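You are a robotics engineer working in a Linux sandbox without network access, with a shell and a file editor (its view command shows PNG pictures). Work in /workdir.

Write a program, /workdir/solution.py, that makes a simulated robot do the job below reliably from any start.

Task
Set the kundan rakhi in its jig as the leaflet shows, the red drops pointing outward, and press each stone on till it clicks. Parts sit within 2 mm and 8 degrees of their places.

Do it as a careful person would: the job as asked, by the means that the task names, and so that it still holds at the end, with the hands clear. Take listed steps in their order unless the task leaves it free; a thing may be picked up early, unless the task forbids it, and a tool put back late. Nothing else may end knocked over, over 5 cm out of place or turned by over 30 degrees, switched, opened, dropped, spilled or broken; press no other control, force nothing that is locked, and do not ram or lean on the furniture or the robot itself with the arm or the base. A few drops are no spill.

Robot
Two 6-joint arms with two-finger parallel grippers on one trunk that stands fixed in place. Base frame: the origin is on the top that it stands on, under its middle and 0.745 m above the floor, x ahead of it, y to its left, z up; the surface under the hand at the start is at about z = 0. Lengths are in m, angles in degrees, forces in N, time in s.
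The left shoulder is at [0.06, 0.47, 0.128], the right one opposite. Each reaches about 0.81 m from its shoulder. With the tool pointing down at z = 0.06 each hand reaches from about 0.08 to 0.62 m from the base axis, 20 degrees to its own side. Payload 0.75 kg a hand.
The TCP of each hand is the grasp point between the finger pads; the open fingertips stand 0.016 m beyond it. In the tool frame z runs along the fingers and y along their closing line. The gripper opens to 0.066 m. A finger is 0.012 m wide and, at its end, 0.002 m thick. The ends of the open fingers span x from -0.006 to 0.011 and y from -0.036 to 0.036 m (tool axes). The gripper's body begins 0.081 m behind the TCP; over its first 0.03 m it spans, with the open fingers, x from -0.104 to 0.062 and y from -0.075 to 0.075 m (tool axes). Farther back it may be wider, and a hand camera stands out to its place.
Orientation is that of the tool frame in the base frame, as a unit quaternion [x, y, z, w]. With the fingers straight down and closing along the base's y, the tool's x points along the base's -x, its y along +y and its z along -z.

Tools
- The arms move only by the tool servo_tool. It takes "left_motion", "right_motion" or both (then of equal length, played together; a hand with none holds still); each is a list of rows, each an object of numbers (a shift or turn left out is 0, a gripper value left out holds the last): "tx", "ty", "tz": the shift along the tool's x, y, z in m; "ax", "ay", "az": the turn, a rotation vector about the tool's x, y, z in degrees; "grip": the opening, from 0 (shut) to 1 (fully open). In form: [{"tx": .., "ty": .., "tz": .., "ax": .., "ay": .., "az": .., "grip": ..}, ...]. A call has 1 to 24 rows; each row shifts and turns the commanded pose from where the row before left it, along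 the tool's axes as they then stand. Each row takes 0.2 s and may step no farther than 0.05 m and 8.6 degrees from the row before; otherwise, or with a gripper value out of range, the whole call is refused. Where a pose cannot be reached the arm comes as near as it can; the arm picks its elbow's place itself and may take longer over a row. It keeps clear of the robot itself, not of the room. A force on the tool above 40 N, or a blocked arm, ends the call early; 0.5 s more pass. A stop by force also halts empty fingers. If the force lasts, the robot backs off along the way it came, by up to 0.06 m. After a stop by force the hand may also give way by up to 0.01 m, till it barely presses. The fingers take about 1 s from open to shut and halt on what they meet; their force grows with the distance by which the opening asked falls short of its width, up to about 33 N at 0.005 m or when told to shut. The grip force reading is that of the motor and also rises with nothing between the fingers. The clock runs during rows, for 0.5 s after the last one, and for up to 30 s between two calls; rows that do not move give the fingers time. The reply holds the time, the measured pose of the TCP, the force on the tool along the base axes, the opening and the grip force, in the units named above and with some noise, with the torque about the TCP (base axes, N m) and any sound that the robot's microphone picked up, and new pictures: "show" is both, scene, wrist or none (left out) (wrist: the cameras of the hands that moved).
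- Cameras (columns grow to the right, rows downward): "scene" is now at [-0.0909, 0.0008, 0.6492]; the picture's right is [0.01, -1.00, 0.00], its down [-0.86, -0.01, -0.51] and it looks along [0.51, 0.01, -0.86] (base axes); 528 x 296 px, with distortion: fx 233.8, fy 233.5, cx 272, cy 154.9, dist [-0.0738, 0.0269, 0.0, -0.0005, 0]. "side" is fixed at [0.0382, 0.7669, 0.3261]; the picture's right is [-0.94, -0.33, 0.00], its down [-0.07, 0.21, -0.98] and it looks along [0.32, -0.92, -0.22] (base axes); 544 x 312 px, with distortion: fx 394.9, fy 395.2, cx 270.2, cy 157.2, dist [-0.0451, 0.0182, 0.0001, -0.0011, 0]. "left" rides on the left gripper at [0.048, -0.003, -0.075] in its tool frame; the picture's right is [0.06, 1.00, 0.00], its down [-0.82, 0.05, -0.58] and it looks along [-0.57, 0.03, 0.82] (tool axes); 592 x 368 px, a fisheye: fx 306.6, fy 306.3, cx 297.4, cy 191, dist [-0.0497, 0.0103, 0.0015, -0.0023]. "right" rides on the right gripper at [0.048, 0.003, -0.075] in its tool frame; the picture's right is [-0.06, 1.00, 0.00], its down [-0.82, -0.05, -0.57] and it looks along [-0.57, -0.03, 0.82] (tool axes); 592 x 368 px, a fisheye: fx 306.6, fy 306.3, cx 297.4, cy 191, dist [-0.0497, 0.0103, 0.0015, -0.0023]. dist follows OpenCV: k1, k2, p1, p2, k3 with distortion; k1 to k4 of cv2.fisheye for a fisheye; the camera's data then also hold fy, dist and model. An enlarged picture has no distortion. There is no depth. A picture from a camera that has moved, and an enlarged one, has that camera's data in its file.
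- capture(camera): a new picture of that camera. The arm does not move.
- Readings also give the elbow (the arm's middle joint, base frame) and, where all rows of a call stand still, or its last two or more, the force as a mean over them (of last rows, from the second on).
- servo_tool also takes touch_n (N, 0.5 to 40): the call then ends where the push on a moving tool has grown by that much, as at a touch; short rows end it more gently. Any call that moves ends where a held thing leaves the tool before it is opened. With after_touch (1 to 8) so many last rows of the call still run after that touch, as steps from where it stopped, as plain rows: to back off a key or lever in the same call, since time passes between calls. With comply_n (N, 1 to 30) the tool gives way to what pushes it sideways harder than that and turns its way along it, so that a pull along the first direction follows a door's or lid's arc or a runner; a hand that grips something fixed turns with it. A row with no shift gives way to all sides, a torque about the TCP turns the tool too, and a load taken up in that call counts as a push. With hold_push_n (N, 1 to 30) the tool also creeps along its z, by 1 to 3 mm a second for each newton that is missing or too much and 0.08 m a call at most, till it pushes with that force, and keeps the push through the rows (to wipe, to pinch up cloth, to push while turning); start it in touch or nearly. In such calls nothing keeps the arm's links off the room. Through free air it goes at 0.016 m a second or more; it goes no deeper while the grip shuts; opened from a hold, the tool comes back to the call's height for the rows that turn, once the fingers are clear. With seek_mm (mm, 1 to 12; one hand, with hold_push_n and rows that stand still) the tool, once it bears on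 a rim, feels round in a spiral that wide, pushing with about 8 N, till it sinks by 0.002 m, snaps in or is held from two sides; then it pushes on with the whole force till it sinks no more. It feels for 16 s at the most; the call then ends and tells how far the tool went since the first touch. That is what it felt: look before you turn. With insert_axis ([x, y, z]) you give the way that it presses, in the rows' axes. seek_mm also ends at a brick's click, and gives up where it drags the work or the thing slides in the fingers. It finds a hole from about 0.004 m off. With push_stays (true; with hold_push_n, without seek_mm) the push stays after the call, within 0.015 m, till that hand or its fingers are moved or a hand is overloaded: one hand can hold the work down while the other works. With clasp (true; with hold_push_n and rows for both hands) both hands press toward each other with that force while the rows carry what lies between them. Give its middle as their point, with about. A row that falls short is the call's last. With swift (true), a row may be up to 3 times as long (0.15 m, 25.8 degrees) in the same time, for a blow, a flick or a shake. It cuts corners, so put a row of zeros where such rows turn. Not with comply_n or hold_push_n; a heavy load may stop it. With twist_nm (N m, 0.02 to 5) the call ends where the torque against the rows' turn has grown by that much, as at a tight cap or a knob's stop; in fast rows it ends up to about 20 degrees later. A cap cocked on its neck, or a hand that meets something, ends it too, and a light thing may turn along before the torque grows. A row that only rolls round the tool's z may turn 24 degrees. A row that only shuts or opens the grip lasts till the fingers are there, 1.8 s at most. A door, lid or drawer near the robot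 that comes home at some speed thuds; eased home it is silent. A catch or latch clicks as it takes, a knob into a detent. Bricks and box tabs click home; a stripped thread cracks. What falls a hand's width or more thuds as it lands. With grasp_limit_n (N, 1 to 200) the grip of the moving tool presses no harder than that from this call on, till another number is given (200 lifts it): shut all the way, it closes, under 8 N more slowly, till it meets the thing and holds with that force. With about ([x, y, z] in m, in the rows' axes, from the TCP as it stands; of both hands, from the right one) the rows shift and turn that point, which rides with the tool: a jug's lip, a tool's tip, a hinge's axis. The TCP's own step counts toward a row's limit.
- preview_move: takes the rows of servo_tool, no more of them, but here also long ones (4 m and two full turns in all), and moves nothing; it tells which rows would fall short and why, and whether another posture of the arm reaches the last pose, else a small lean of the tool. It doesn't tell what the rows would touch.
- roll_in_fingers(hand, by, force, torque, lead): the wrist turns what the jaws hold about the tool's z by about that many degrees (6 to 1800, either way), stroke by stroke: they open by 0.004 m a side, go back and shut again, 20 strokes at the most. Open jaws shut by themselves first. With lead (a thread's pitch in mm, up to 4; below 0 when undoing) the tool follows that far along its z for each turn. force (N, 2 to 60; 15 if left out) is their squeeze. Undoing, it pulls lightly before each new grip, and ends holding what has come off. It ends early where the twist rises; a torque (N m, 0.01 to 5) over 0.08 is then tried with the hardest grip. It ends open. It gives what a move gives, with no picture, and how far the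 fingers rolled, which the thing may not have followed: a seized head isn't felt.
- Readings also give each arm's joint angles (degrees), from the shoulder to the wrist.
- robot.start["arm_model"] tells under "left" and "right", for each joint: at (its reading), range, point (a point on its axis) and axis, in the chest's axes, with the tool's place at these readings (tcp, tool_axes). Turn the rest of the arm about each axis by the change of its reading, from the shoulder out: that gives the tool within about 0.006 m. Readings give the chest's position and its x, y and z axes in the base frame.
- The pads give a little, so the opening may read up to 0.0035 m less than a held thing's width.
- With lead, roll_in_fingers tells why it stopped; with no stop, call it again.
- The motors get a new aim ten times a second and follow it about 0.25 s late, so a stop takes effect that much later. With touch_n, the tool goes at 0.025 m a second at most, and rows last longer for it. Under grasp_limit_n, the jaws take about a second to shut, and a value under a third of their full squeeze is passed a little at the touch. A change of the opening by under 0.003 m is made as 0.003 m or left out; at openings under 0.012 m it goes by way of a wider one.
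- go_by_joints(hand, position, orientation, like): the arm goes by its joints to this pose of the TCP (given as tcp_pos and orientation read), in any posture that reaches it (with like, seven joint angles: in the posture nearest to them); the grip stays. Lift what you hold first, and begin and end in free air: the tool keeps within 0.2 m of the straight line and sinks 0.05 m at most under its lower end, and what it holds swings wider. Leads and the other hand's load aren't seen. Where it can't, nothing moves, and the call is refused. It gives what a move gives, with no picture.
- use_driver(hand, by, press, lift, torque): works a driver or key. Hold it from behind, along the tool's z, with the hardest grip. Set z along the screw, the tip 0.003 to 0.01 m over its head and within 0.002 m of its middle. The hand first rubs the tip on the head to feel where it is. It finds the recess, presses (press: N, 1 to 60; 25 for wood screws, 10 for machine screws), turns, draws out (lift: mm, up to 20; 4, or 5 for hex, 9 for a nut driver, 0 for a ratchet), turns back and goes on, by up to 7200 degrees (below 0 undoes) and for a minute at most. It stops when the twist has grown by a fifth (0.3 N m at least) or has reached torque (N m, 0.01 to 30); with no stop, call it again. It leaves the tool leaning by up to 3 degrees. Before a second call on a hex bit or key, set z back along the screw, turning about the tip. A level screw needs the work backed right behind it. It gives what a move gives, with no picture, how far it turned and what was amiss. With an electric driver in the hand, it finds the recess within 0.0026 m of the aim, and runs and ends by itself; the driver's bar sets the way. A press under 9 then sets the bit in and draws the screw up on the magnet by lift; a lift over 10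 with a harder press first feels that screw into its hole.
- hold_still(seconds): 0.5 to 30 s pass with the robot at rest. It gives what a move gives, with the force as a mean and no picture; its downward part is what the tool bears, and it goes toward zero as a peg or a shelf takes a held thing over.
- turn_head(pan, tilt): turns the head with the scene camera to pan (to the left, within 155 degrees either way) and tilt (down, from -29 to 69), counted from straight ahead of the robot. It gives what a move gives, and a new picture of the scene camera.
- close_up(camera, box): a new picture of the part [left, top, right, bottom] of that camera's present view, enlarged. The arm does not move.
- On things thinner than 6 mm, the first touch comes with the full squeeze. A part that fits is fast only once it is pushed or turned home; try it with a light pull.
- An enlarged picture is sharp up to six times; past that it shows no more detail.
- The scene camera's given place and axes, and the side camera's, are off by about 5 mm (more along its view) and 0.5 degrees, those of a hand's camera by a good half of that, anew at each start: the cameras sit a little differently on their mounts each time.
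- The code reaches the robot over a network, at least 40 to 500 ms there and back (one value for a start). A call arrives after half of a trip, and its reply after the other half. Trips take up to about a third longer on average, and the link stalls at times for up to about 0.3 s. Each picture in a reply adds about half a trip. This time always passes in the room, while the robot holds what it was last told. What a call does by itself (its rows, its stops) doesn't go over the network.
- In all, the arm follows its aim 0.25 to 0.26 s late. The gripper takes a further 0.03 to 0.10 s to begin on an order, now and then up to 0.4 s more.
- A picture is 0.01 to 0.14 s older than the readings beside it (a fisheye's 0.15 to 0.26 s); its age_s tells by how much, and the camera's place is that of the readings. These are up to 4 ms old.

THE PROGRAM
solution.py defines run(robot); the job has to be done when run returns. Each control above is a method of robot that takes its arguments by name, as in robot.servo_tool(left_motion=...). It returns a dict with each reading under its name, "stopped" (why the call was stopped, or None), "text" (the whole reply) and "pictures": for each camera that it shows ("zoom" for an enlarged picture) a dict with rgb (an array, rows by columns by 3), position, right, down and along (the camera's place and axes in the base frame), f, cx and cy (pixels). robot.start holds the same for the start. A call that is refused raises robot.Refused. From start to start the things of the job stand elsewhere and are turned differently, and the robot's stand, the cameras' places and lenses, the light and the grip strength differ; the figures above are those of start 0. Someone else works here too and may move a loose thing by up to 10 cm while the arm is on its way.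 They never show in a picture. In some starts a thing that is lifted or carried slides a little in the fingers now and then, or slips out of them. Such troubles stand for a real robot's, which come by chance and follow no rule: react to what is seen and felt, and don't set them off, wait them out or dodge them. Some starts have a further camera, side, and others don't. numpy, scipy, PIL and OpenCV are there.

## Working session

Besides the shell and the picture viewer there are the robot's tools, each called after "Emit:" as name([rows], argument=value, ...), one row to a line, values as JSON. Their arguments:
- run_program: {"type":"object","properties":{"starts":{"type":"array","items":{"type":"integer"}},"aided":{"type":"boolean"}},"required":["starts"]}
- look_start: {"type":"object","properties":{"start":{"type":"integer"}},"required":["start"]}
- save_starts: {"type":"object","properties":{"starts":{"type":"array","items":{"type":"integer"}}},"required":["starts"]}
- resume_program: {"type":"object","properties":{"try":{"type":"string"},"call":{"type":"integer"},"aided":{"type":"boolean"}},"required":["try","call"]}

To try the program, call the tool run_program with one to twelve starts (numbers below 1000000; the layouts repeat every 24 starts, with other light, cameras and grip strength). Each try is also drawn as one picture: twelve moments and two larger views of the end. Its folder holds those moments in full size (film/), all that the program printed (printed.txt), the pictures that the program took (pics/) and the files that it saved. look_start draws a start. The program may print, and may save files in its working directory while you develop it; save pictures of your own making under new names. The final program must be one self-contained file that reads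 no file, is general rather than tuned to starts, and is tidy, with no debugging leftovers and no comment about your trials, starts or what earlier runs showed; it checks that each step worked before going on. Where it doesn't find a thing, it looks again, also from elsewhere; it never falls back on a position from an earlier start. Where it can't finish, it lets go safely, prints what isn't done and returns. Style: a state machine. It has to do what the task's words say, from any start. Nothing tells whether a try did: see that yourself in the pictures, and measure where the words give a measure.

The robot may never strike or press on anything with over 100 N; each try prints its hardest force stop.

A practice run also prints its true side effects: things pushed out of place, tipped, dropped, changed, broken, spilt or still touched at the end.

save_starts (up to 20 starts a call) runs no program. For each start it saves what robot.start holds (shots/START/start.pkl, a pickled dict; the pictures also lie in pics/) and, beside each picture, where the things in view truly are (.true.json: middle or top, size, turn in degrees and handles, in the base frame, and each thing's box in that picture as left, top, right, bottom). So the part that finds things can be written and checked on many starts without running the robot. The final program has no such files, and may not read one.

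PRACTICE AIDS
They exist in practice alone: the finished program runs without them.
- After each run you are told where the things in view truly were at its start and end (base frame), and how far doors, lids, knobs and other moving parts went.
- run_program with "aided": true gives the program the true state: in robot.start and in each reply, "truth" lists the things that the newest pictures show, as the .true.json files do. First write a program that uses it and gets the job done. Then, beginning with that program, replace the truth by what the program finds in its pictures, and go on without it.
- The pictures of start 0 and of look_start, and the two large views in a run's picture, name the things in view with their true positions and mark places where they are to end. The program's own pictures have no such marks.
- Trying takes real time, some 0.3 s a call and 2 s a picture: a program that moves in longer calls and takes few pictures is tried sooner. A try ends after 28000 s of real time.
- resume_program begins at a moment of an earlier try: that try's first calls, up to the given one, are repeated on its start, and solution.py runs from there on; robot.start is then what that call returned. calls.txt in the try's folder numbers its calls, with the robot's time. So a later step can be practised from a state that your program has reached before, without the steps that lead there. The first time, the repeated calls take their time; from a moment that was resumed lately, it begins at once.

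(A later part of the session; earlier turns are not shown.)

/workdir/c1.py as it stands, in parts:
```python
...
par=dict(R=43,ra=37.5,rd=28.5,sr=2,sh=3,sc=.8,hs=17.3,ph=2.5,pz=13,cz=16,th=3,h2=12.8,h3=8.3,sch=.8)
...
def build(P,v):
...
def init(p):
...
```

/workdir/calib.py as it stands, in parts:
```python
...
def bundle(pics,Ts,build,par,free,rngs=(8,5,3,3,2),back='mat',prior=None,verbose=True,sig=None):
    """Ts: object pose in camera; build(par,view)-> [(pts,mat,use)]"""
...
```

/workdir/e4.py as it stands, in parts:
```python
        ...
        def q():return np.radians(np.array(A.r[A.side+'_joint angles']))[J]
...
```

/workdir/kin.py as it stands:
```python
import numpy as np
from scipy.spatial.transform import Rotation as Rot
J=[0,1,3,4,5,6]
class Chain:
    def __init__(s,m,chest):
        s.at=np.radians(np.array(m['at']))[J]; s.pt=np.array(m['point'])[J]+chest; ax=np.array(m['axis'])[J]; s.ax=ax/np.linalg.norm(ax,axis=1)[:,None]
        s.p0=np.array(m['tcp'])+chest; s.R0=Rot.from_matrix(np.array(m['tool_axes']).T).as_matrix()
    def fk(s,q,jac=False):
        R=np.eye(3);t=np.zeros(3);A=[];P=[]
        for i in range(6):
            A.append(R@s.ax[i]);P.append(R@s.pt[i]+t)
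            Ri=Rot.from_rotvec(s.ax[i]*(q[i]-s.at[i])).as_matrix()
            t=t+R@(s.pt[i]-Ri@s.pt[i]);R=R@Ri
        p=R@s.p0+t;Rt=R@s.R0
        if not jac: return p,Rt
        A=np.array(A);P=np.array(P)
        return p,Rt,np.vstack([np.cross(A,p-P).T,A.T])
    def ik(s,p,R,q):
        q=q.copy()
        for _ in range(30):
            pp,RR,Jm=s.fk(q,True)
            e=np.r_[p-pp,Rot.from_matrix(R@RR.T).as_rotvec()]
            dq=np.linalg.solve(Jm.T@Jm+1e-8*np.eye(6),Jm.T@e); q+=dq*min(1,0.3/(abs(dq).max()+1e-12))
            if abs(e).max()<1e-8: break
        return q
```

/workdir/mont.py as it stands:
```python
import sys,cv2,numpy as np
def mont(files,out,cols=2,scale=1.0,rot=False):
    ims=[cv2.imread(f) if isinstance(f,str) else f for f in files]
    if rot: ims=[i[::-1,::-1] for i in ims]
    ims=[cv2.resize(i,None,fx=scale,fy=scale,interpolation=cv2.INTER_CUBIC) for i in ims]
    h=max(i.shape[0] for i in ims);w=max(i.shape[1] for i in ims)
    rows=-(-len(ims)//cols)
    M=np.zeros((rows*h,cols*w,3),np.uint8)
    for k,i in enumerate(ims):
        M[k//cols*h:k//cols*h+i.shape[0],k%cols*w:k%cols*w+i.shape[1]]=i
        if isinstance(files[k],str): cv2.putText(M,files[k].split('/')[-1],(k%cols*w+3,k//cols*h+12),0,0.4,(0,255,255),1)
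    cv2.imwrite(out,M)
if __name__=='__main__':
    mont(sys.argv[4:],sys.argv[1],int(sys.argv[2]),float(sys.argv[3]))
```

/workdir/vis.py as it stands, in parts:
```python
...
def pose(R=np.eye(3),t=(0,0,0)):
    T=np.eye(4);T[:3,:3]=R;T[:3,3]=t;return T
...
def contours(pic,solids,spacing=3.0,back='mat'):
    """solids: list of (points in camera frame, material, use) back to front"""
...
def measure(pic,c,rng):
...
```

View /tmp/a.png

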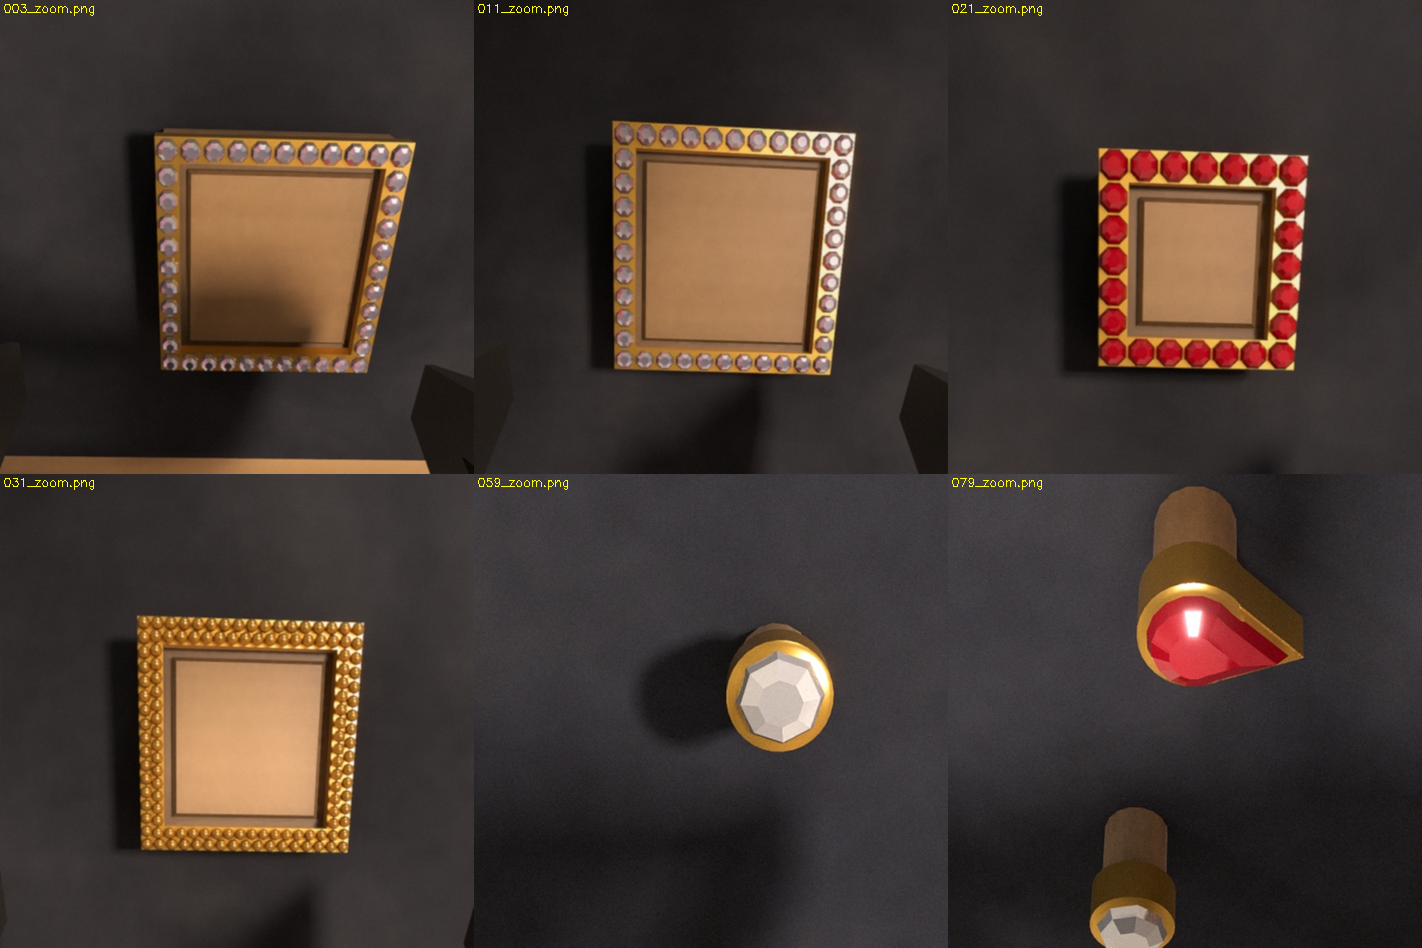

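View /tmp/b.png

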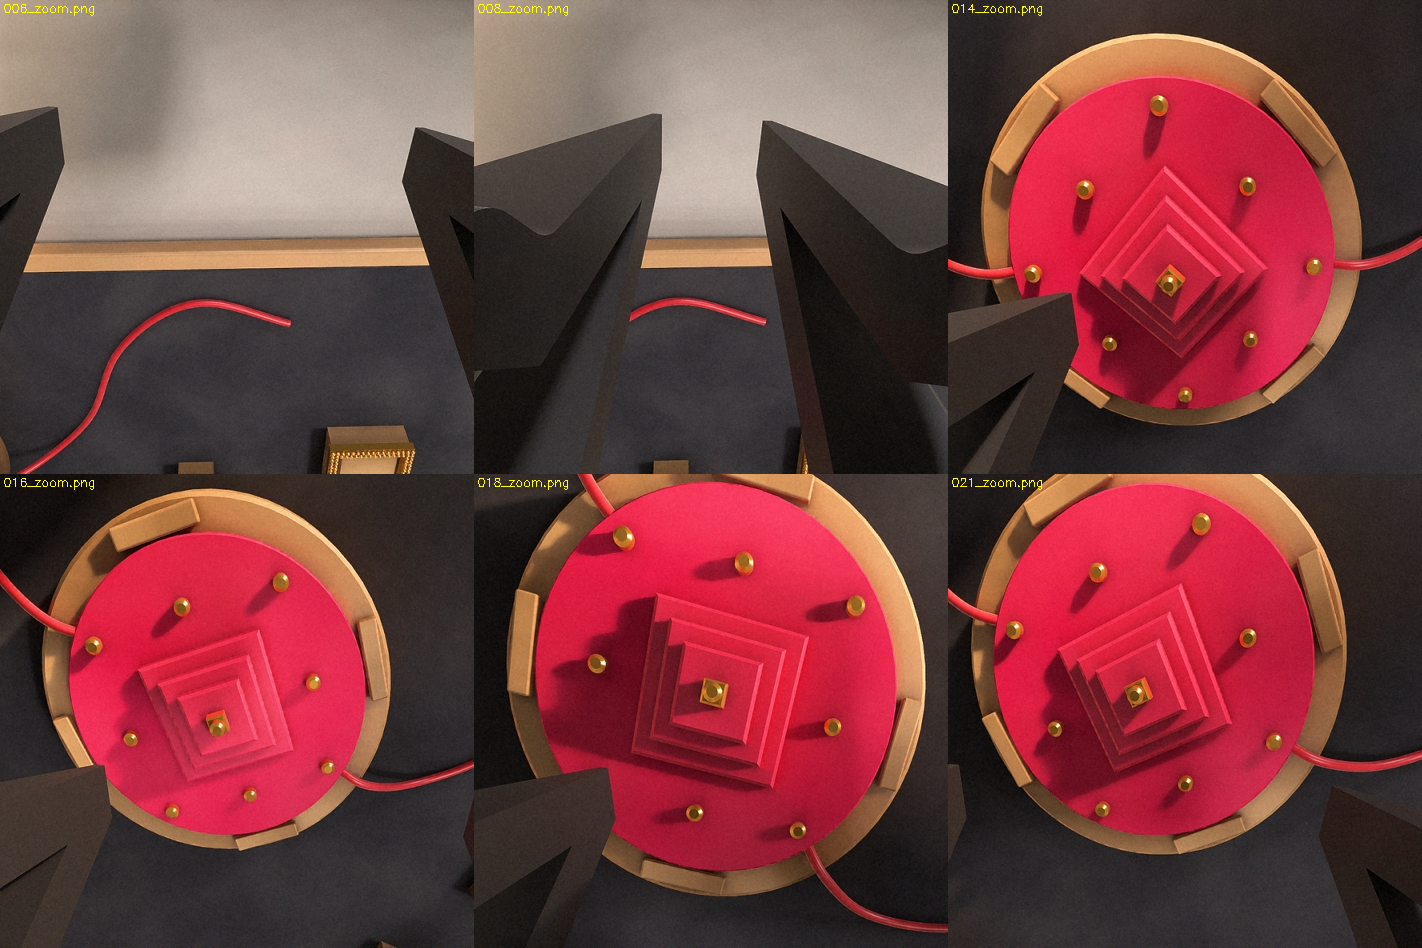

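```bash
cd /workdir && cat > plot.py <<'EOF'
import numpy as np,cv2
COL=[(200,0,0),(0,140,0),(0,0,220),(0,140,220),(160,0,160),(120,120,0),(0,0,0)]
def plot(series,title='',w=460,h=300,dots=True):
    im=np.full((h,w,3),255,np.uint8)
    X=np.concatenate([s[0] for s in series]);Y=np.concatenate([s[1] for s in series])
    x0,x1,y0,y1=X.min(),X.max()+1e-9,Y.min(),Y.max()+1e-9
    f=lambda x,y:(int(50+(x-x0)/(x1-x0)*(w-60)),int(h-20-(y-y0)/(y1-y0)*(h-40)))
    for t in np.linspace(0,1,5):
        y=y0+t*(y1-y0);cv2.line(im,f(x0,y),f(x1,y),(225,225,225));cv2.putText(im,'%.2f'%y,(0,f(x0,y)[1]+3),0,.35,(0,0,0))
        x=x0+t*(x1-x0);cv2.putText(im,'%.2f'%x,(f(x,y0)[0]-20,h-5),0,.35,(0,0,0))
    for k,(x,y) in enumerate(series):
        P=[f(a,b) for a,b in zip(x,y)]
        cv2.polylines(im,[np.array(P)],False,COL[k%7],1,cv2.LINE_AA)
        if dots:
            for p in P: cv2.circle(im,p,2,COL[k%7],-1)
    cv2.putText(im,title,(55,12),0,.4,(0,0,0))
    return im
EOF
cat > an2.py <<'EOF'
import pickle,numpy as np
from kin import *
from plot import *
from mont import mont
ims=[]
for j in range(6):
    S=[]
    for st in (5,6,15):
        log=pickle.load(open(f'runs/008_start{st}/log.pkl','rb'))
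        for side in('left','right'):
            L=[(np.degrees(n[2]),np.array(r[side+'_joint angles'])[J]) for _,kw,r,n in log if n and n[0]=='sweep' and n[1]==side]
            c=np.array([l[0] for l in L]);q=np.array([l[1] for l in L])
            S.append((c[1:,j]-c[1,j],q[1:,j]-c[1,j]))
    ims.append(plot(S,'joint %d'%j,690,420))
mont(ims,'/tmp/a.png',2)
EOF
python3 an2.py
```

```text
(no output)
```

View /tmp/a.png

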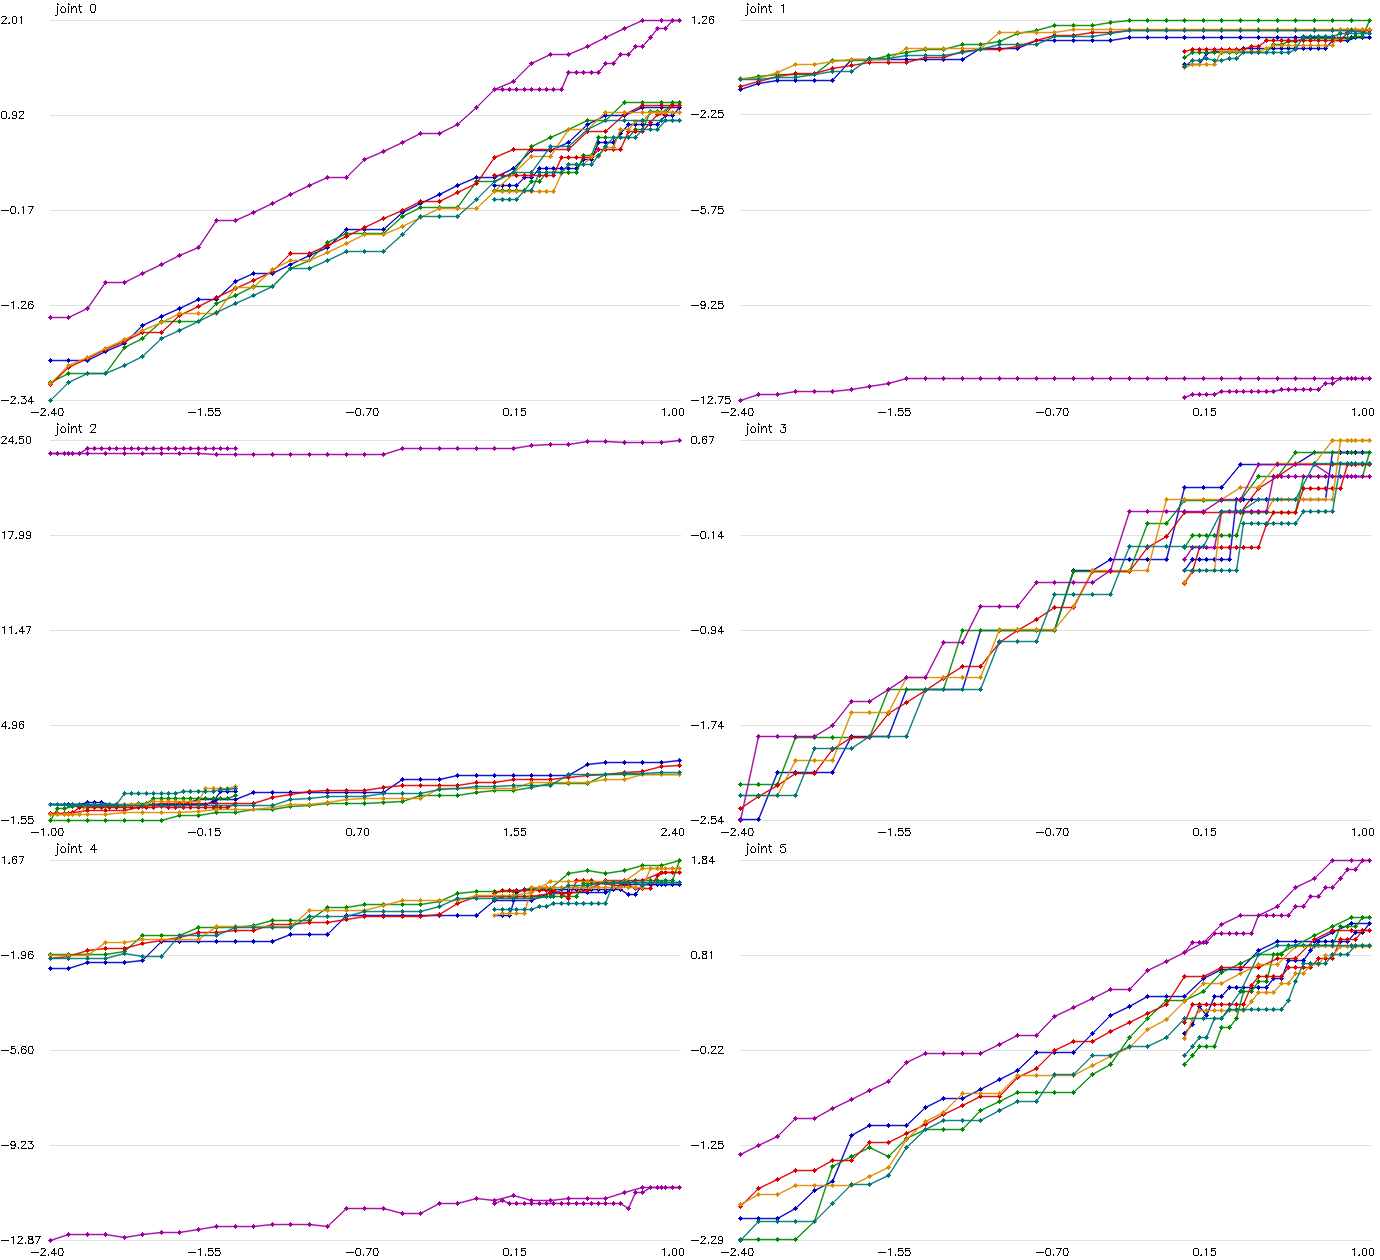

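```bash
cd /workdir && cat > an3.py <<'EOF'
import pickle,numpy as np
from kin import *
np.set_printoptions(precision=2,suppress=True,linewidth=220)
log=pickle.load(open('runs/008_start5/log.pkl','rb'))
side='right'
C=Chain(log[0][2]['arm_model'][side],np.array(log[0][2]['chest position']))
for _,kw,r,n in log:
    if n and n[0]=='sweep' and n[1]==side:
        c=np.degrees(n[2]);q=np.array(r[side+'_joint angles'])[J]
        print(r['t'],q,(c-q),np.array(r[side+'_tcp_pos'])*1e3,r[side+'_wrist_force'],r[side+'_moment'])
print(r['text'])
print([p for p in [x[2] for x in log if x[0]=='close_up']][3]['pictures']['zoom'].keys())
p=[x[2] for x in log if x[0]=='close_up'][3]['pictures']['zoom']
np.set_printoptions(precision=8)
print({k:v for k,v in p.items() if k!='rgb'})
EOF
python3 an3.py
```

```text
154.4 [57.7 24.4 81.3 -1.9 73.6 57.9] [-0.16 -1.56  1.05 -0.06 -0.77 -0.42] [316.6 -76.8  95.7] [7.4, 11.8, 0.7] [-0.09, 0.17, -0.05]
155.2 [59.6 24.7 80.5 -0.2 75.  59.1] [-0.06  0.14 -0.15  0.24 -0.17  0.38] [298.  -66.4  97. ] [-6.1, -9.4, -1.1] [0.06, -0.13, 0.03]
156.1 [59.6 24.9 80.3 -0.1 75.1 59.2] [-0.02 -0.02  0.01  0.18 -0.23  0.32] [298.  -66.   96.9] [-5.1, -9.5, -1.5] [0.09, -0.18, 0.05]
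156.9 [59.6 24.9 80.3 -0.1 75.1 59.3] [ 0.02  0.02 -0.03  0.22 -0.19  0.26] [298.  -66.   96.9] [-4.6, -8.3, -1.6] [0.04, -0.1, 0.03]
157.8 [59.6 24.9 80.3 -0.1 75.1 59.3] [ 0.06  0.06 -0.07  0.26 -0.15  0.3 ] [298.  -66.   96.9] [-4.2, -8.2, -0.6] [0.06, -0.12, 0.04]
158.6 [59.6 24.9 80.3 -0.1 75.1 59.3] [ 0.1   0.1  -0.11  0.3  -0.11  0.34] [298.  -66.   96.9] [-3.9, -7.9, -0.8] [0.07, -0.11, 0.03]
159.5 [59.7 24.9 80.3 -0.1 75.1 59.5] [ 0.04  0.14 -0.15  0.34 -0.07  0.18] [297.1 -65.4  97.2] [-4.0, -8.4, -1.2] [0.02, -0.13, 0.03]
160.3 [59.7 24.9 80.3 -0.1 75.1 59.5] [ 0.08  0.18 -0.19  0.38 -0.03  0.22] [297.1 -65.4  97.2] [-3.7, -7.3, -0.6] [0.04, -0.12, 0.03]
161.2 [59.8 24.9 80.3 -0.1 75.1 59.6] [ 0.02  0.22 -0.23  0.42  0.01  0.16] [296.  -64.8  97. ] [-3.8, -6.2, -0.5] [-0.13, 0.0, 0.05]
162.0 [59.8 24.9 80.3  0.1 75.1 59.9] [ 0.06  0.26 -0.27  0.26  0.05 -0.1 ] [295.6 -64.4  96.6] [-4.8, -7.4, -1.4] [-0.04, -0.06, 0.02]
162.8 [59.8 24.9 80.3  0.1 75.1 59.9] [ 0.1   0.3  -0.31  0.3   0.09 -0.06] [295.6 -64.4  96.6] [-4.5, -7.7, -0.5] [-0.05, -0.07, 0.08]
163.7 [59.8 24.9 80.3  0.1 75.1 60. ] [ 0.14  0.34 -0.35  0.34  0.13 -0.12] [295.6 -64.4  96.6] [-4.8, -8.2, -1.5] [0.09, -0.13, -0.01]
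164.5 [59.8 24.9 80.3  0.1 75.1 60. ] [ 0.18  0.38 -0.39  0.38  0.17 -0.08] [295.6 -64.4  96.6] [-3.7, -8.5, -2.1] [0.07, -0.13, 0.06]
165.4 [60.  25.2 79.9  0.1 75.6 60.3] [ 0.02  0.12 -0.03  0.42 -0.29 -0.34] [293.7 -63.7  96.3] [-5.8, -10.4, -1.7] [0.16, -0.13, 0.04]
166.2 [60.  25.2 79.9  0.1 75.6 60.3] [ 0.06  0.16 -0.07  0.46 -0.25 -0.3 ] [293.8 -63.7  96.3] [-5.2, -10.1, -1.8] [0.15, -0.1, 0.02]
167.1 [60.2 25.3 79.8  0.1 75.6 60.4] [-0.1   0.1  -0.01  0.5  -0.21 -0.36] [293.  -62.8  95.9] [-5.7, -9.6, -1.5] [0.17, -0.1, 0.03]
167.9 [60.2 25.3 79.8  0.1 75.6 60.4] [-0.06  0.14 -0.05  0.54 -0.17 -0.32] [292.9 -62.8  95.9] [-4.6, -9.1, -1.0] [0.08, -0.05, 0.03]
168.8 [60.2 25.4 79.7  0.4 75.6 60.4] [-0.02  0.08  0.01  0.28 -0.13 -0.28] [292.6 -62.   95.4] [-4.3, -9.3, -1.5] [0.08, -0.12, -0.01]
169.6 [60.2 25.4 79.7  0.4 75.6 60.4] [ 0.02  0.12 -0.03  0.32 -0.09 -0.24] [292.6 -62.   95.4] [-4.0, -7.8, -1.4] [0.05, -0.1, 0.02]
170.4 [60.2 25.4 79.7  0.4 75.6 60.4] [ 0.06  0.16 -0.07  0.36 -0.05 -0.2 ] [292.6 -62.   95.4] [-4.0, -8.6, -1.5] [0.06, -0.08, 0.03]
171.3 [60.3 25.4 79.7  0.4 75.7 60.4] [ 0.    0.2  -0.11  0.4  -0.11 -0.16] [291.6 -61.2  95.5] [-4.1, -8.7, -1.2] [0.0, -0.14, 0.02]
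172.1 [60.3 25.4 79.7  0.4 75.7 60.4] [ 0.04  0.24 -0.15  0.44 -0.07 -0.12] [291.5 -61.2  95.5] [-5.1, -8.3, -0.9] [0.02, -0.11, -0.01]
173.0 [60.5 25.4 79.7  0.4 75.7 60.6] [-0.12  0.28 -0.19  0.48 -0.03 -0.28] [290.4 -60.8  95.4] [-3.7, -7.9, -1.7] [0.03, -0.1, 0.05]
173.8 [60.5 25.4 79.7  0.4 75.7 60.6] [-0.08  0.32 -0.23  0.52  0.01 -0.24] [290.3 -60.7  95.4] [-4.1, -8.4, -0.9] [0.05, -0.08, -0.01]
174.7 [60.5 25.5 79.6  0.4 75.7 60.6] [-0.04  0.26 -0.17  0.56  0.05 -0.2 ] [290.2 -60.   95. ] [-4.7, -9.7, -1.3] [0.1, -0.13, 0.0]
175.5 [60.6 25.5 79.6  0.4 75.7 60.7] [-0.1   0.3  -0.21  0.6   0.09 -0.26] [289.9 -59.8  95. ] [-2.0, -4.2, 0.1] [-0.06, -0.07, 0.04]
176.6 [60.6 26.1 78.8  0.6 76.5 60.7] [-0.06 -0.26  0.55  0.44 -0.67 -0.22] [289.4 -59.   94.8] [-2.4, -3.6, -0.5] [-0.14, 0.06, 0.01]
177.4 [60.6 26.1 78.8  0.6 76.3 60.7] [-0.16 -0.36  0.65  0.34 -0.57 -0.32] [289.9 -58.5  94.8] [-0.7, -0.5, 1.4] [-0.15, 0.07, 0.03]
178.2 [60.6 26.1 78.8  0.6 76.3 60.6] [-0.26 -0.46  0.75  0.24 -0.67 -0.32] [289.9 -58.5  94.8] [-2.0, -2.9, 0.2] [0.03, -0.04, -0.02]
179.1 [60.6 26.1 78.8  0.6 76.1 60.5] [-0.36 -0.56  0.85  0.14 -0.57 -0.32] [290.2 -57.5  94.7] [1.2, 4.4, 1.3] [-0.16, 0.1, 0.0]
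179.9 [60.4 26.1 78.8  0.6 76.  60.4] [-0.26 -0.66  0.95  0.04 -0.57 -0.32] [291.6 -58.3  94.7] [0.7, 1.3, 1.0] [-0.16, 0.05, 0.0]
180.8 [60.4 26.1 78.8  0.4 76.1 60.3] [-0.36 -0.76  1.05  0.14 -0.77 -0.32] [292.2 -58.6  94.9] [0.5, 1.6, 0.0] [0.17, 0.03, -0.04]
181.6 [60.3 26.1 78.8  0.4 76.  60.3] [-0.36 -0.86  1.15  0.04 -0.77 -0.42] [293.  -59.2  94.7] [1.0, 1.7, 0.9] [0.1, 0.01, -0.04]
182.5 [60.2 26.1 79.1  0.2 75.4 60.2] [-0.36 -0.96  0.95  0.14 -0.27 -0.42] [294.8 -59.4  93. ] [3.9, 7.8, 1.8] [-0.15, 0.16, -0.03]
183.3 [60.1 26.1 79.1  0.2 75.4 60.1] [-0.36 -1.06  1.05  0.04 -0.37 -0.42] [295.6 -60.1  92.8] [3.6, 7.2, 0.7] [-0.07, 0.14, -0.02]
184.1 [59.8 26.1 79.3  0.2 75.3 59.9] [-0.16 -1.16  0.95 -0.06 -0.37 -0.32] [296.6 -61.4  91.9] [4.9, 9.5, 0.8] [-0.1, 0.15, -0.02]
185.0 [59.7 26.1 79.3  0.2 75.3 59.8] [-0.16 -1.26  1.05 -0.16 -0.47 -0.32] [297.6 -62.   92. ] [5.0, 8.8, 0.1] [0.04, 0.11, -0.01]
185.8 [59.7 26.1 79.5  0.  75.3 59.8] [-0.26 -1.36  0.95 -0.06 -0.57 -0.42] [298.3 -62.9  91.3] [5.2, 10.7, 0.1] [-0.13, 0.2, -0.03]
186.7 [59.4 26.1 79.5  0.  75.2 59.6] [-0.06 -1.46  1.05 -0.16 -0.57 -0.32] [299.8 -63.9  91.1] [4.5, 7.5, 0.7] [-0.02, 0.1, -0.03]
187.5 [59.4 26.1 79.7 -0.4 74.9 59.4] [-0.16 -1.56  0.95  0.14 -0.37 -0.22] [301.1 -64.7  89.6] [7.9, 11.3, 0.1] [-0.11, 0.17, -0.05]
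188.4 [59.4 26.  79.8 -0.4 74.8 59.1] [-0.26 -1.56  0.95  0.04 -0.37 -0.02] [301.1 -64.9  89.7] [5.5, 9.6, -1.5] [0.0, 0.12, -0.07]
189.2 [59.3 25.9 79.9 -0.4 74.8 59. ] [-0.26 -1.56  0.95 -0.06 -0.47 -0.02] [301.6 -65.5  90.1] [6.3, 11.0, -0.6] [-0.04, 0.13, -0.06]
190.1 [59.1 25.9 79.9 -0.4 74.8 58.8] [-0.16 -1.66  1.05 -0.16 -0.57  0.08] [303.3 -66.6  90.4] [5.7, 8.2, -1.8] [0.11, 0.02, -0.06]
190.9 [59.1 25.9 79.9 -0.9 74.8 58.8] [-0.26 -1.76  1.15  0.24 -0.67 -0.02] [304.7 -67.   90.8] [6.5, 11.8, -0.5] [-0.11, 0.19, -0.05]
191.7 [59.1 25.7 80.  -0.9 74.7 58.8] [-0.36 -1.66  1.15  0.14 -0.67 -0.12] [304.5 -67.4  91.2] [6.4, 9.5, -0.7] [-0.02, 0.11, -0.03]
192.6 [59.  25.6 80.1 -0.9 74.7 58.8] [-0.36 -1.66  1.15  0.04 -0.77 -0.22] [305.2 -68.1  91.7] [6.0, 12.6, -0.5] [-0.12, 0.17, -0.01]
193.4 [58.8 25.3 80.5 -0.9 74.2 58.7] [-0.26 -1.46  0.85 -0.06 -0.37 -0.22] [306.8 -68.9  92.3] [7.0, 12.1, -0.3] [-0.13, 0.2, -0.05]
194.3 [58.7 25.2 80.5 -0.9 74.2 58.6] [-0.26 -1.46  0.95 -0.16 -0.47 -0.22] [307.4 -69.1  93. ] [7.2, 10.9, -0.6] [-0.02, 0.12, -0.04]
195.1 [58.5 25.2 80.5 -0.9 74.2 58.4] [-0.16 -1.56  1.05 -0.26 -0.57 -0.12] [308.4 -70.   92.7] [4.7, 8.8, -1.7] [0.1, 0.02, -0.04]
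195.9 [58.5 25.  80.7 -1.4 74.  58.4] [-0.26 -1.46  0.95  0.14 -0.47 -0.22] [309.8 -70.8  94.2] [7.3, 11.7, -0.6] [-0.12, 0.16, -0.02]
196.8 [58.4 25.  80.8 -1.4 73.9 58.4] [-0.26 -1.56  0.95  0.04 -0.47 -0.32] [310.4 -71.6  93.9] [7.5, 11.5, 0.3] [-0.14, 0.19, -0.01]
197.7 [58.3 24.9 80.8 -1.4 73.9 58.3] [-0.26 -1.56  1.05 -0.06 -0.57 -0.32] [310.7 -72.   93.5] [8.2, 10.8, -1.1] [-0.05, 0.18, -0.01]
198.5 [58.1 24.8 81.  -1.4 73.9 58.1] [-0.16 -1.56  0.95 -0.16 -0.67 -0.22] [311.9 -73.6  94.4] [6.5, 11.9, -0.3] [-0.03, 0.12, -0.05]
199.3 [58.1 24.6 81.3 -1.8 73.6 58.2] [-0.26 -1.46  0.75  0.14 -0.47 -0.42] [313.  -74.5  94.2] [7.7, 11.4, 0.4] [-0.11, 0.14, -0.02]
200.2 [58.1 24.6 81.3 -1.8 73.6 58.1] [-0.36 -1.56  0.85  0.04 -0.57 -0.42] [313.1 -74.5  94.2] [4.9, 9.1, -1.3] [0.02, 0.05, -0.02]
201.0 [57.9 24.6 81.3 -1.8 73.6 58. ] [-0.26 -1.66  0.95 -0.06 -0.67 -0.42] [314.8 -75.6  94.6] [4.5, 7.2, -2.0] [0.07, 0.06, -0.04]
201.9 [57.8 24.1 81.9 -1.8 73.  57.4] [-0.26 -1.26  0.45 -0.16 -0.17  0.08] [315.5 -76.4  95.1] [7.0, 10.3, -0.3] [-0.13, 0.16, -0.03]
202.7 [57.5 24.1 81.9 -1.8 72.9 57.2] [-0.06 -1.36  0.55 -0.26 -0.17  0.18] [317.  -77.6  95.4] [4.5, 8.0, -2.1] [0.01, 0.05, -0.02]
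203.6 [57.5 24.1 81.9 -2.2 72.9 57.2] [-0.16 -1.46  0.65  0.04 -0.27  0.08] [317.9 -77.8  95.7] [7.2, 11.7, -0.1] [-0.14, 0.19, -0.02]
204.4 [57.5 24.  81.9 -2.2 72.9 57.2] [-0.26 -1.46  0.75 -0.06 -0.37 -0.02] [318.2 -77.9  96.3] [7.0, 11.0, -0.1] [-0.07, 0.14, -0.02]
205.2 [57.4 23.9 81.9 -2.2 72.9 57.2] [-0.26 -1.46  0.85 -0.16 -0.47 -0.12] [318.9 -78.6  96.7] [5.3, 11.0, -0.6] [0.03, 0.07, 0.0]
t: 207.5
left_tcp_pos: [0.2788, 0.3485, 0.2482]
left_orientation: [-0.002, 1.0, -0.006, 0.003]
left_wrist_force: [4.6, -3.3, 1.6]
left_moment: [-0.07, -0.25, 0.01]
left_width: 0.066
left_gripper_force: 0.1
left_joint angles: [28.6, -20.8, 0.0, 107.4, 0.5, 92.9, 28.8]
left_elbow: [0.0151, 0.4941, 0.4301]
right_tcp_pos: [0.2805, -0.3459, 0.2504]
right_orientation: [-0.001, 1.0, 0.001, 0.002]
right_wrist_force: [3.9, 3.1, 1.3]
right_moment: [0.01, -0.15, 0.0]
right_width: 0.0658
right_gripper_force: 0.0
right_joint angles: [29.3, -20.1, 0.0, 106.3, 0.0, 93.6, 29.2]
right_elbow: [0.019, -0.493, 0.43]
right joints allow a turn about the tool's z of: [140.0, -200.0]
chest position: [0.0, 0.0002, 0.1281]
chest axes: [[1.0, 0.0, 0.0], [0.0, 1.0, 0.0], [0.0, 0.0, 1.0]]
head pan, tilt: [17.3, 55.5]
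dict_keys(['position', 'right', 'down', 'along', 'f', 'cx', 'cy', 'age_s', 'rgb'])
{'position': array([ 0.2355, -0.0619,  0.1825]), 'right': array([-0.5488,  0.836 , -0.0071]), 'down': array([0.6216, 0.4138, 0.6652]), 'along': array([ 0.559 ,  0.3605, -0.7467]), 'f': 681.6, 'cx': 356.7, 'cy': 546.4, 'age_s': 0.19}
```

```bash
cd /workdir && cat > k1.py <<'EOF'
from c1 import *
from kin import *
import time
par.update(R=43,ra=37.55,rd=28.5,sr=2,sh=3.25,pz=13.5,cz=16.6,hs=17.55,grow=0.0)
out={}
allim=[]
for st in (5,6,15):
    log=pickle.load(open(f'runs/008_start{st}/log.pkl','rb'))
    last=None;prev=None
    for n,kw,r,note in log:
        if n=='servo_tool': prev=last;last=r
        if n=='close_up' and note[0]=='backing':
            side=note[1];p=Pic(r['pictures']['zoom']);Bw=pose(t=note[2]*1e3)
            import c1;c1.B=Bw
            t0=time.time()
            try:
                T=init(p)
                _,(T,),ims=bundle([p],[T],build,par,[],verbose=False,rngs=(10,8,5,3,3,2))
            except Exception as e:
                print('fail',e);continue
            c=contours(p,[(app(T,X),m,u) for X,m,u in build(par,0)]);d,w=measure(p,c,3)
            q=((w>0)&(abs(d)<1.2)).mean()
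            E=p.T@T
            print(st,side,np.array(last[side+'_joint angles'])[J],'seen',E[:3,3]-Bw[:3,3],Rot.from_matrix(E[:3,:3]).as_rotvec(degrees=True),round(q,2),round(time.time()-t0,2))
            out.setdefault((st,side),[]).append(dict(q=np.array(last[side+'_joint angles'])[J],qprev=np.array(prev[side+'_joint angles'])[J],cam=p.T,T=T,B=Bw,qual=q,last={k:v for k,v in last.items() if k not in('pictures','text')},model=log[0][2]['arm_model'][side]))
pickle.dump(out,open('/tmp/k1.pkl','wb'))
EOF
python3 k1.py
```

```text
5 left [64.3 44.1 47.8 -0.3 89.2 64.3] seen [-0.16 -7.43 -5.84] [-0.7  -3.21  4.29] 0.84 0.06
5 left [68.5 44.1 43.9 -6.5 93.  98. ] seen [ 1.09 -9.74 -4.6 ] [-1.37 -3.22  4.12] 0.89 0.05
5 left [ 58.7  33.5  71.4  14.2  67.8 114.2] seen [-0.05 -7.58 -6.45] [ 0.44 -2.39  4.4 ] 0.8 0.06
5 left [62.4 33.5 66.   3.5 68.9 81.8] seen [-1.26 -9.32 -5.1 ] [-0.88 -2.12  4.12] 0.9 0.05
5 left [63.3 33.6 60.1  5.  75.7 62.8] seen [-0.52 -7.72 -5.37] [-0.72 -1.96  4.37] 0.92 0.05
5 left [59.4 32.7 70.3 12.1 69.  35.8] seen [-0.55 -4.61 -6.41] [ 0.57 -2.09  4.35] 0.92 0.06
5 left [ 52.5  31.3  71.3  23.7  70.3 -36.6] seen [  2.7   -2.8  -10.76] [ 1.92 -1.66  4.54] 0.97 0.05
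5 left [ 66.5  45.7  43.2  -0.3  90.9 -43.2] seen [ 3.43 -4.63 -5.34] [-0.31 -3.23  4.56] 0.87 0.05
5 left [  52.8   34.1   70.2   25.2   67.6 -122.1] seen [  3.52  -5.92 -10.57] [ 1.88 -1.62  4.47] 0.9 0.05
5 left [ 59.8  40.2  54.2   9.5  85.4 -91.2] seen [ 6.4  -5.28 -7.54] [ 1.32 -3.27  4.56] 0.89 0.05
5 left [65.8 40.4 52.  -1.5 83.1 15.9] seen [ 0.7  -6.16 -5.21] [-0.53 -2.6   4.3 ] 0.93 0.05
5 left [ 74.4  43.   50.6 -21.8  89.5  76.7] seen [  0.73 -10.58  -2.39] [-2.61 -3.22  2.97] 0.93 0.05
5 left [61.4 34.4 60.3  4.7 77.4 61. ] seen [ 0.61 -8.42 -5.86] [-0.37 -2.42  4.44] 0.9 0.05
5 right [ 68.6  13.6 100.7 -20.3  49.5  77.7] seen [-8.5  10.23  4.19] [ 3.04  0.41 -0.89] 0.93 0.05
5 right [56.3 32.8 65.8  9.5 82.3 84.6] seen [-4.42 10.79  1.39] [ 2.34 -1.02 -2.2 ] 0.95 0.06
5 right [ 64.2  20.4  90.1  -8.   60.5 127.7] seen [-5.51 12.44  4.01] [ 2.91 -0.56 -1.44] 0.9 0.05
5 right [ 56.2  36.7  60.2   6.1  87.8 145.2] seen [-2.07 13.44  0.49] [ 2.38 -2.04 -1.98] 0.86 0.06
5 right [ 56.2  34.4  62.7   9.3  87.6 160.4] seen [-0.78 13.14  0.71] [ 2.22 -2.02 -2.15] 0.86 0.05
5 right [ 61.5  31.5  70.2  -1.7  80.8 122.2] seen [-4.22 11.94  1.41] [ 2.86 -1.26 -1.78] 0.92 0.05
5 right [60.1 12.9 94.4  3.8 54.7 78.6] seen [-4.5  10.5   4.75] [ 2.58 -0.01 -1.86] 0.93 0.05
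5 right [63.5 33.4 60.7 -2.1 90.7 63.6] seen [-4.72 10.19  1.32] [ 2.53 -0.59 -1.78] 0.93 0.05
5 right [58.7 17.2 92.   7.4 56.4 34.5] seen [-3.75  7.19  3.28] [ 1.94 -0.13 -2.12] 0.89 0.05
5 right [59.9 31.4 68.6  0.1 80.  10.2] seen [-2.96  7.37  1.44] [ 2.06 -0.64 -2.03] 0.81 0.06
5 right [ 59.7  32.1  65.5  -0.2  83.  -20.3] seen [-0.87  7.42  1.25] [ 1.49 -0.94 -1.88] 0.86 0.05
5 right [ 62.   27.   71.3  -2.   80.9 -47.3] seen [0.68 8.38 2.14] [ 1.53 -1.   -1.4 ] 0.9 0.05
5 right [ 59.8  43.   51.4   1.3  94.7 -80.2] seen [ 1.14  8.4  -0.55] [ 1.69 -2.   -1.8 ] 0.89 0.06
5 right [  60.8   27.5   71.9    0.6   81.9 -109. ] seen [ 1.88 10.8   1.99] [ 1.67 -1.87 -1.81] 0.88 0.06
5 right [  74.1   32.6   72.3  -23.1   78.7 -117.9] seen [-2.63 12.85  1.14] [ 3.15 -0.92 -0.74] 0.92 0.06
5 right [ 54.5  34.4  61.3  12.7  86.2 -96.9] seen [ 1.97  9.85 -0.27] [ 1.19 -2.03 -2.25] 0.88 0.06
5 right [ 54.9  40.8  56.5   9.6  92.7 -45.6] seen [ 0.26  6.27 -0.47] [ 0.76 -1.83 -2.14] 0.87 0.06
5 right [ 67.7  31.3  73.9 -17.1  75.1  22.8] seen [-4.96  7.24  1.88] [ 2.63 -0.5  -1.  ] 0.73 0.06
5 right [63.6 38.6 58.2 -4.9 92.5 63.5] seen [-5.52  9.11  0.7 ] [ 2.55 -1.01 -1.7 ] 0.82 0.06
5 right [54.2 35.9 61.  11.3 92.3 53.9] seen [-3.11  8.85  1.25] [ 1.56 -1.01 -2.34] 0.92 0.05
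6 left [64.1 44.4 47.4 -0.4 89.6 64.2] seen [ -2.2  -10.94  -0.3 ] [-0.79 -2.21 -3.25] 0.87 0.06
6 left [68.5 44.1 44.7 -6.5 92.4 98.2] seen [  0.51 -14.04   1.85] [-1.05 -1.98 -3.36] 0.85 0.06
6 left [ 58.6  33.   72.   14.3  67.7 113.8] seen [  0.05 -10.59  -0.49] [-0.59 -3.39 -3.36] 0.87 0.06
6 left [62.1 33.1 66.5  3.7 68.8 81.9] seen [  0.02 -11.24   0.71] [-0.38 -2.95 -3.46] 0.91 0.06
6 left [63.3 33.7 59.9  5.  76.2 62.7] seen [  1.22 -11.84   1.05] [-0.35 -2.57 -3.21] 0.95 0.05
6 left [59.4 32.5 70.7 12.  68.7 36.1] seen [-3.31 -8.89 -0.08] [-0.2  -3.17 -3.43] 0.91 0.06
6 left [ 52.6  31.2  71.7  23.2  70.  -36.5] seen [-2.1  -3.15 -4.91] [ 0.03 -3.96 -2.89] 0.98 0.05
6 left [ 66.5  46.2  42.2  -0.4  91.7 -43.3] seen [ 1.07 -6.33  0.8 ] [-0.59 -2.67 -3.05] 0.85 0.05
6 left [  52.8   33.8   69.6   25.    67.9 -121.9] seen [ 2.45 -2.64 -6.97] [-0.21 -4.07 -2.84] 0.89 0.05
6 left [ 59.8  40.3  53.9   9.3  85.8 -90.8] seen [ 2.02 -4.28 -1.97] [-0.43 -3.72 -2.97] 0.88 0.05
6 left [65.9 40.2 52.2 -1.5 83.3 16. ] seen [-1.58 -8.7   1.01] [-0.37 -2.39 -3.26] 0.93 0.05
6 left [ 74.3  43.   50.6 -21.5  89.6  76.2] seen [ -2.2  -14.01   2.27] [-0.54 -1.63 -3.91] 0.84 0.05
6 left [61.3 34.5 59.7  4.7 77.9 60.9] seen [  0.09 -10.58  -0.13] [-0.34 -2.84 -3.18] 0.92 0.05
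6 right [ 68.5  13.4 100.7 -19.9  49.7  77.1] seen [ 8.49  4.02 -0.23] [-2.88 -1.62  3.71] 0.86 0.05
6 right [56.4 33.  65.6  9.5 82.5 84.8] seen [ 9.96 -2.91 -5.94] [-1.46 -1.41  3.41] 0.97 0.05
6 right [ 64.2  20.3  90.2  -7.9  60.2 127.4] seen [ 8.63 -2.47 -2.53] [-2.05 -1.75  3.75] 0.88 0.06
6 right [ 56.1  36.3  60.7   6.   87.2 145.2] seen [ 6.95 -8.39 -5.66] [-1.45 -2.2   3.1 ] 0.91 0.05
6 right [ 56.1  34.2  63.3   9.6  87.2 159.9] seen [ 6.02 -8.69 -5.94] [-1.35 -2.3   3.11] 0.89 0.05
6 right [ 61.5  31.5  70.5  -1.9  80.6 122.1] seen [ 9.23 -4.68 -3.5 ] [-1.68 -1.59  3.55] 0.9 0.06
6 right [60.2 13.2 94.2  3.7 55.  78.7] seen [ 9.76 -0.83 -4.19] [-2.28 -1.69  3.65] 0.93 0.05
6 right [63.5 33.3 61.1 -2.4 90.4 63.8] seen [10.83  0.55 -3.08] [-1.6  -1.12  3.17] 0.95 0.05
6 right [58.7 17.3 92.   7.6 56.4 34.2] seen [ 6.49  2.58 -4.21] [-2.55 -1.67  3.82] 0.91 0.05
6 right [59.8 31.5 68.3  0.2 80.4 10.4] seen [ 5.53  1.2  -4.39] [-2.25 -1.64  3.35] 0.9 0.05
6 right [ 59.6  31.9  65.4  -0.2  82.9 -20.1] seen [ 3.55  0.29 -4.57] [-2.71 -1.83  3.08] 0.91 0.05
6 right [ 61.8  26.9  71.5  -2.   80.7 -47.4] seen [ 1.77 -0.56 -4.25] [-2.72 -2.13  3.18] 0.94 0.05
6 right [ 59.8  43.   51.2   1.3  94.8 -80. ] seen [-0.42 -2.93 -3.29] [-1.79 -2.2   3.22] 0.9 0.05
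6 right [  60.8   27.6   71.8    0.6   82.1 -108.8] seen [ 0.64 -5.42 -3.92] [-2.22 -2.44  3.4 ] 0.92 0.05
6 right [  74.3   32.3   73.   -23.4   78.1 -117.4] seen [ 4.32 -2.95  1.41] [-1.84 -1.73  3.22] 0.94 0.05
6 right [ 54.4  34.4  61.   12.8  86.3 -96.7] seen [-0.46 -5.48 -5.3 ] [-2.03 -2.84  3.25] 0.91 0.05
6 right [ 54.9  40.9  56.3   9.5  92.7 -46. ] seen [-0.67 -0.58 -5.07] [-2.12 -1.95  3.34] 0.85 0.05
6 right [ 67.6  31.2  74.  -17.1  75.   22.6] seen [ 6.04  3.71 -1.76] [-2.39 -1.32  3.42] 0.87 0.06
6 right [63.6 38.6 58.1 -4.8 92.4 63.6] seen [ 9.42  0.53 -3.  ] [-1.89 -0.96  3.34] 0.91 0.05
6 right [54.1 36.2 60.8 11.3 92.5 54.1] seen [ 7.14 -1.27 -7.3 ] [-1.52 -0.96  3.3 ] 0.97 0.05
15 left [ 62.1  36.2  67.2  14.2  68.6 117.5] seen [-14.32 -11.35  -5.89] [-16.22  12.88  -0.31] 0.14 0.05
15 left [65.6 36.2 60.9  2.7 70.5 85.8] seen [  8.18   7.18 -13.37] [ 3.12 -0.9  -0.13] 0.93 0.05
15 left [66.4 37.7 53.7  4.4 78.2 66.4] seen [  9.45   7.74 -12.71] [ 3.3  -0.87  0.05] 0.96 0.05
15 left [62.8 35.6 66.1 11.6 69.3 39.7] seen [  5.64   5.5  -14.81] [ 3.56 -0.6  -0.7 ] 0.86 0.05
15 left [ 56.2  33.7  68.6  23.3  69.6 -33. ] seen [  1.09   3.57 -16.07] [ 3.72 -1.13 -0.87] 0.9 0.05
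15 left [  56.2   34.7   67.4   24.7   67.4 -118.1] seen [ -1.53   4.88 -15.71] [ 3.59 -1.48 -0.76] 0.88 0.05
15 left [64.7 36.2 55.6  4.5 78.7 64.1] seen [  9.31   8.27 -13.81] [ 3.4  -0.79 -0.05] 0.96 0.05
15 right [ 65.7   5.6 111.4 -20.3  46.2  75.6] seen [ 1.08 -2.46 -0.62] [ 1.04  1.47 -3.8 ] 0.8 0.05
15 right [53.1 24.5 79.8  9.2 77.4 80.5] seen [-2.28 -2.08  0.55] [-0.5   0.88 -4.05] 0.95 0.05
15 right [ 61.2  12.6 101.8  -7.9  56.1 124.9] seen [-0.21 -1.13 -0.09] [ 0.54  0.96 -4.12] 0.85 0.05
15 right [ 52.9  27.6  75.9   5.7  81.6 141.4] seen [-1.12  0.81  0.71] [-0.51 -0.31 -4.17] 0.87 0.05
15 right [ 52.7  25.3  77.8   9.   81.9 156. ] seen [-0.69 -0.39  0.64] [-0.69 -0.23 -4.11] 0.87 0.05
15 right [ 58.6  22.7  84.5  -2.3  75.2 119.4] seen [-0.42 -0.98  0.27] [-0.04  0.1  -4.17] 0.87 0.05
15 right [ 56.3   5.3 104.5   4.9  52.5  74.1] seen [-2.03 -2.35 -1.01] [ 0.2   2.13 -3.91] 0.91 0.05
15 right [60.7 23.4 77.6 -2.5 83.9 61.5] seen [ 0.02 -3.66  0.53] [ 0.04  0.35 -4.05] 0.92 0.05
15 right [ 55.    9.7 102.5   8.8  54.   29.6] seen [-1.08 -3.39 -1.03] [-0.5   2.06 -3.92] 0.88 0.05
15 right [56.9 22.9 82.7 -0.4 74.8  7.1] seen [ 0.73 -2.86  0.73] [-0.5   0.64 -4.28] 0.89 0.05
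15 right [ 56.6  23.   80.4  -0.4  76.9 -23.2] seen [ 1.38 -1.98  0.27] [-0.51  0.23 -4.3 ] 0.86 0.05
15 right [ 58.9  18.   85.4  -2.4  75.7 -50.4] seen [ 2.66 -2.59  0.04] [-0.75  0.08 -4.29] 0.94 0.05
15 right [ 56.9  32.5  70.2   0.6  86.4 -83.2] seen [ 1.81 -0.54  0.48] [-0.82 -0.84 -4.05] 0.87 0.05
15 right [  57.9   18.9   85.2    0.2   77.2 -111.9] seen [ 2.84 -1.63 -0.03] [-0.71 -0.43 -4.13] 0.93 0.05
15 right [  72.3   23.6   87.7  -24.2   72.1 -116.8] seen [ 1.59 -0.33  0.86] [ 1.56 -0.4  -4.06] 0.91 0.05
15 right [  51.1   25.3   76.5   12.3   80.6 -101.3] seen [ 0.46 -1.06  0.56] [-1.37 -0.15 -3.99] 0.87 0.05
15 right [ 51.4  31.7  72.8   8.8  86.3 -50.3] seen [ 2.1  -1.46  0.12] [-1.75 -0.28 -4.07] 0.82 0.05
15 right [ 65.   22.4  88.4 -17.7  68.9  21.9] seen [ 1.4  -2.15  0.63] [ 0.88  0.24 -4.14] 0.8 0.06
15 right [61.  28.3 75.9 -5.6 84.7 61.3] seen [-0.2  -3.1   1.01] [-0.06  0.02 -4.01] 0.87 0.05
15 right [50.6 27.2 75.8 10.6 87.4 49.3] seen [ 0.32 -3.52  0.35] [-1.07  0.81 -4.02] 0.94 0.05
```

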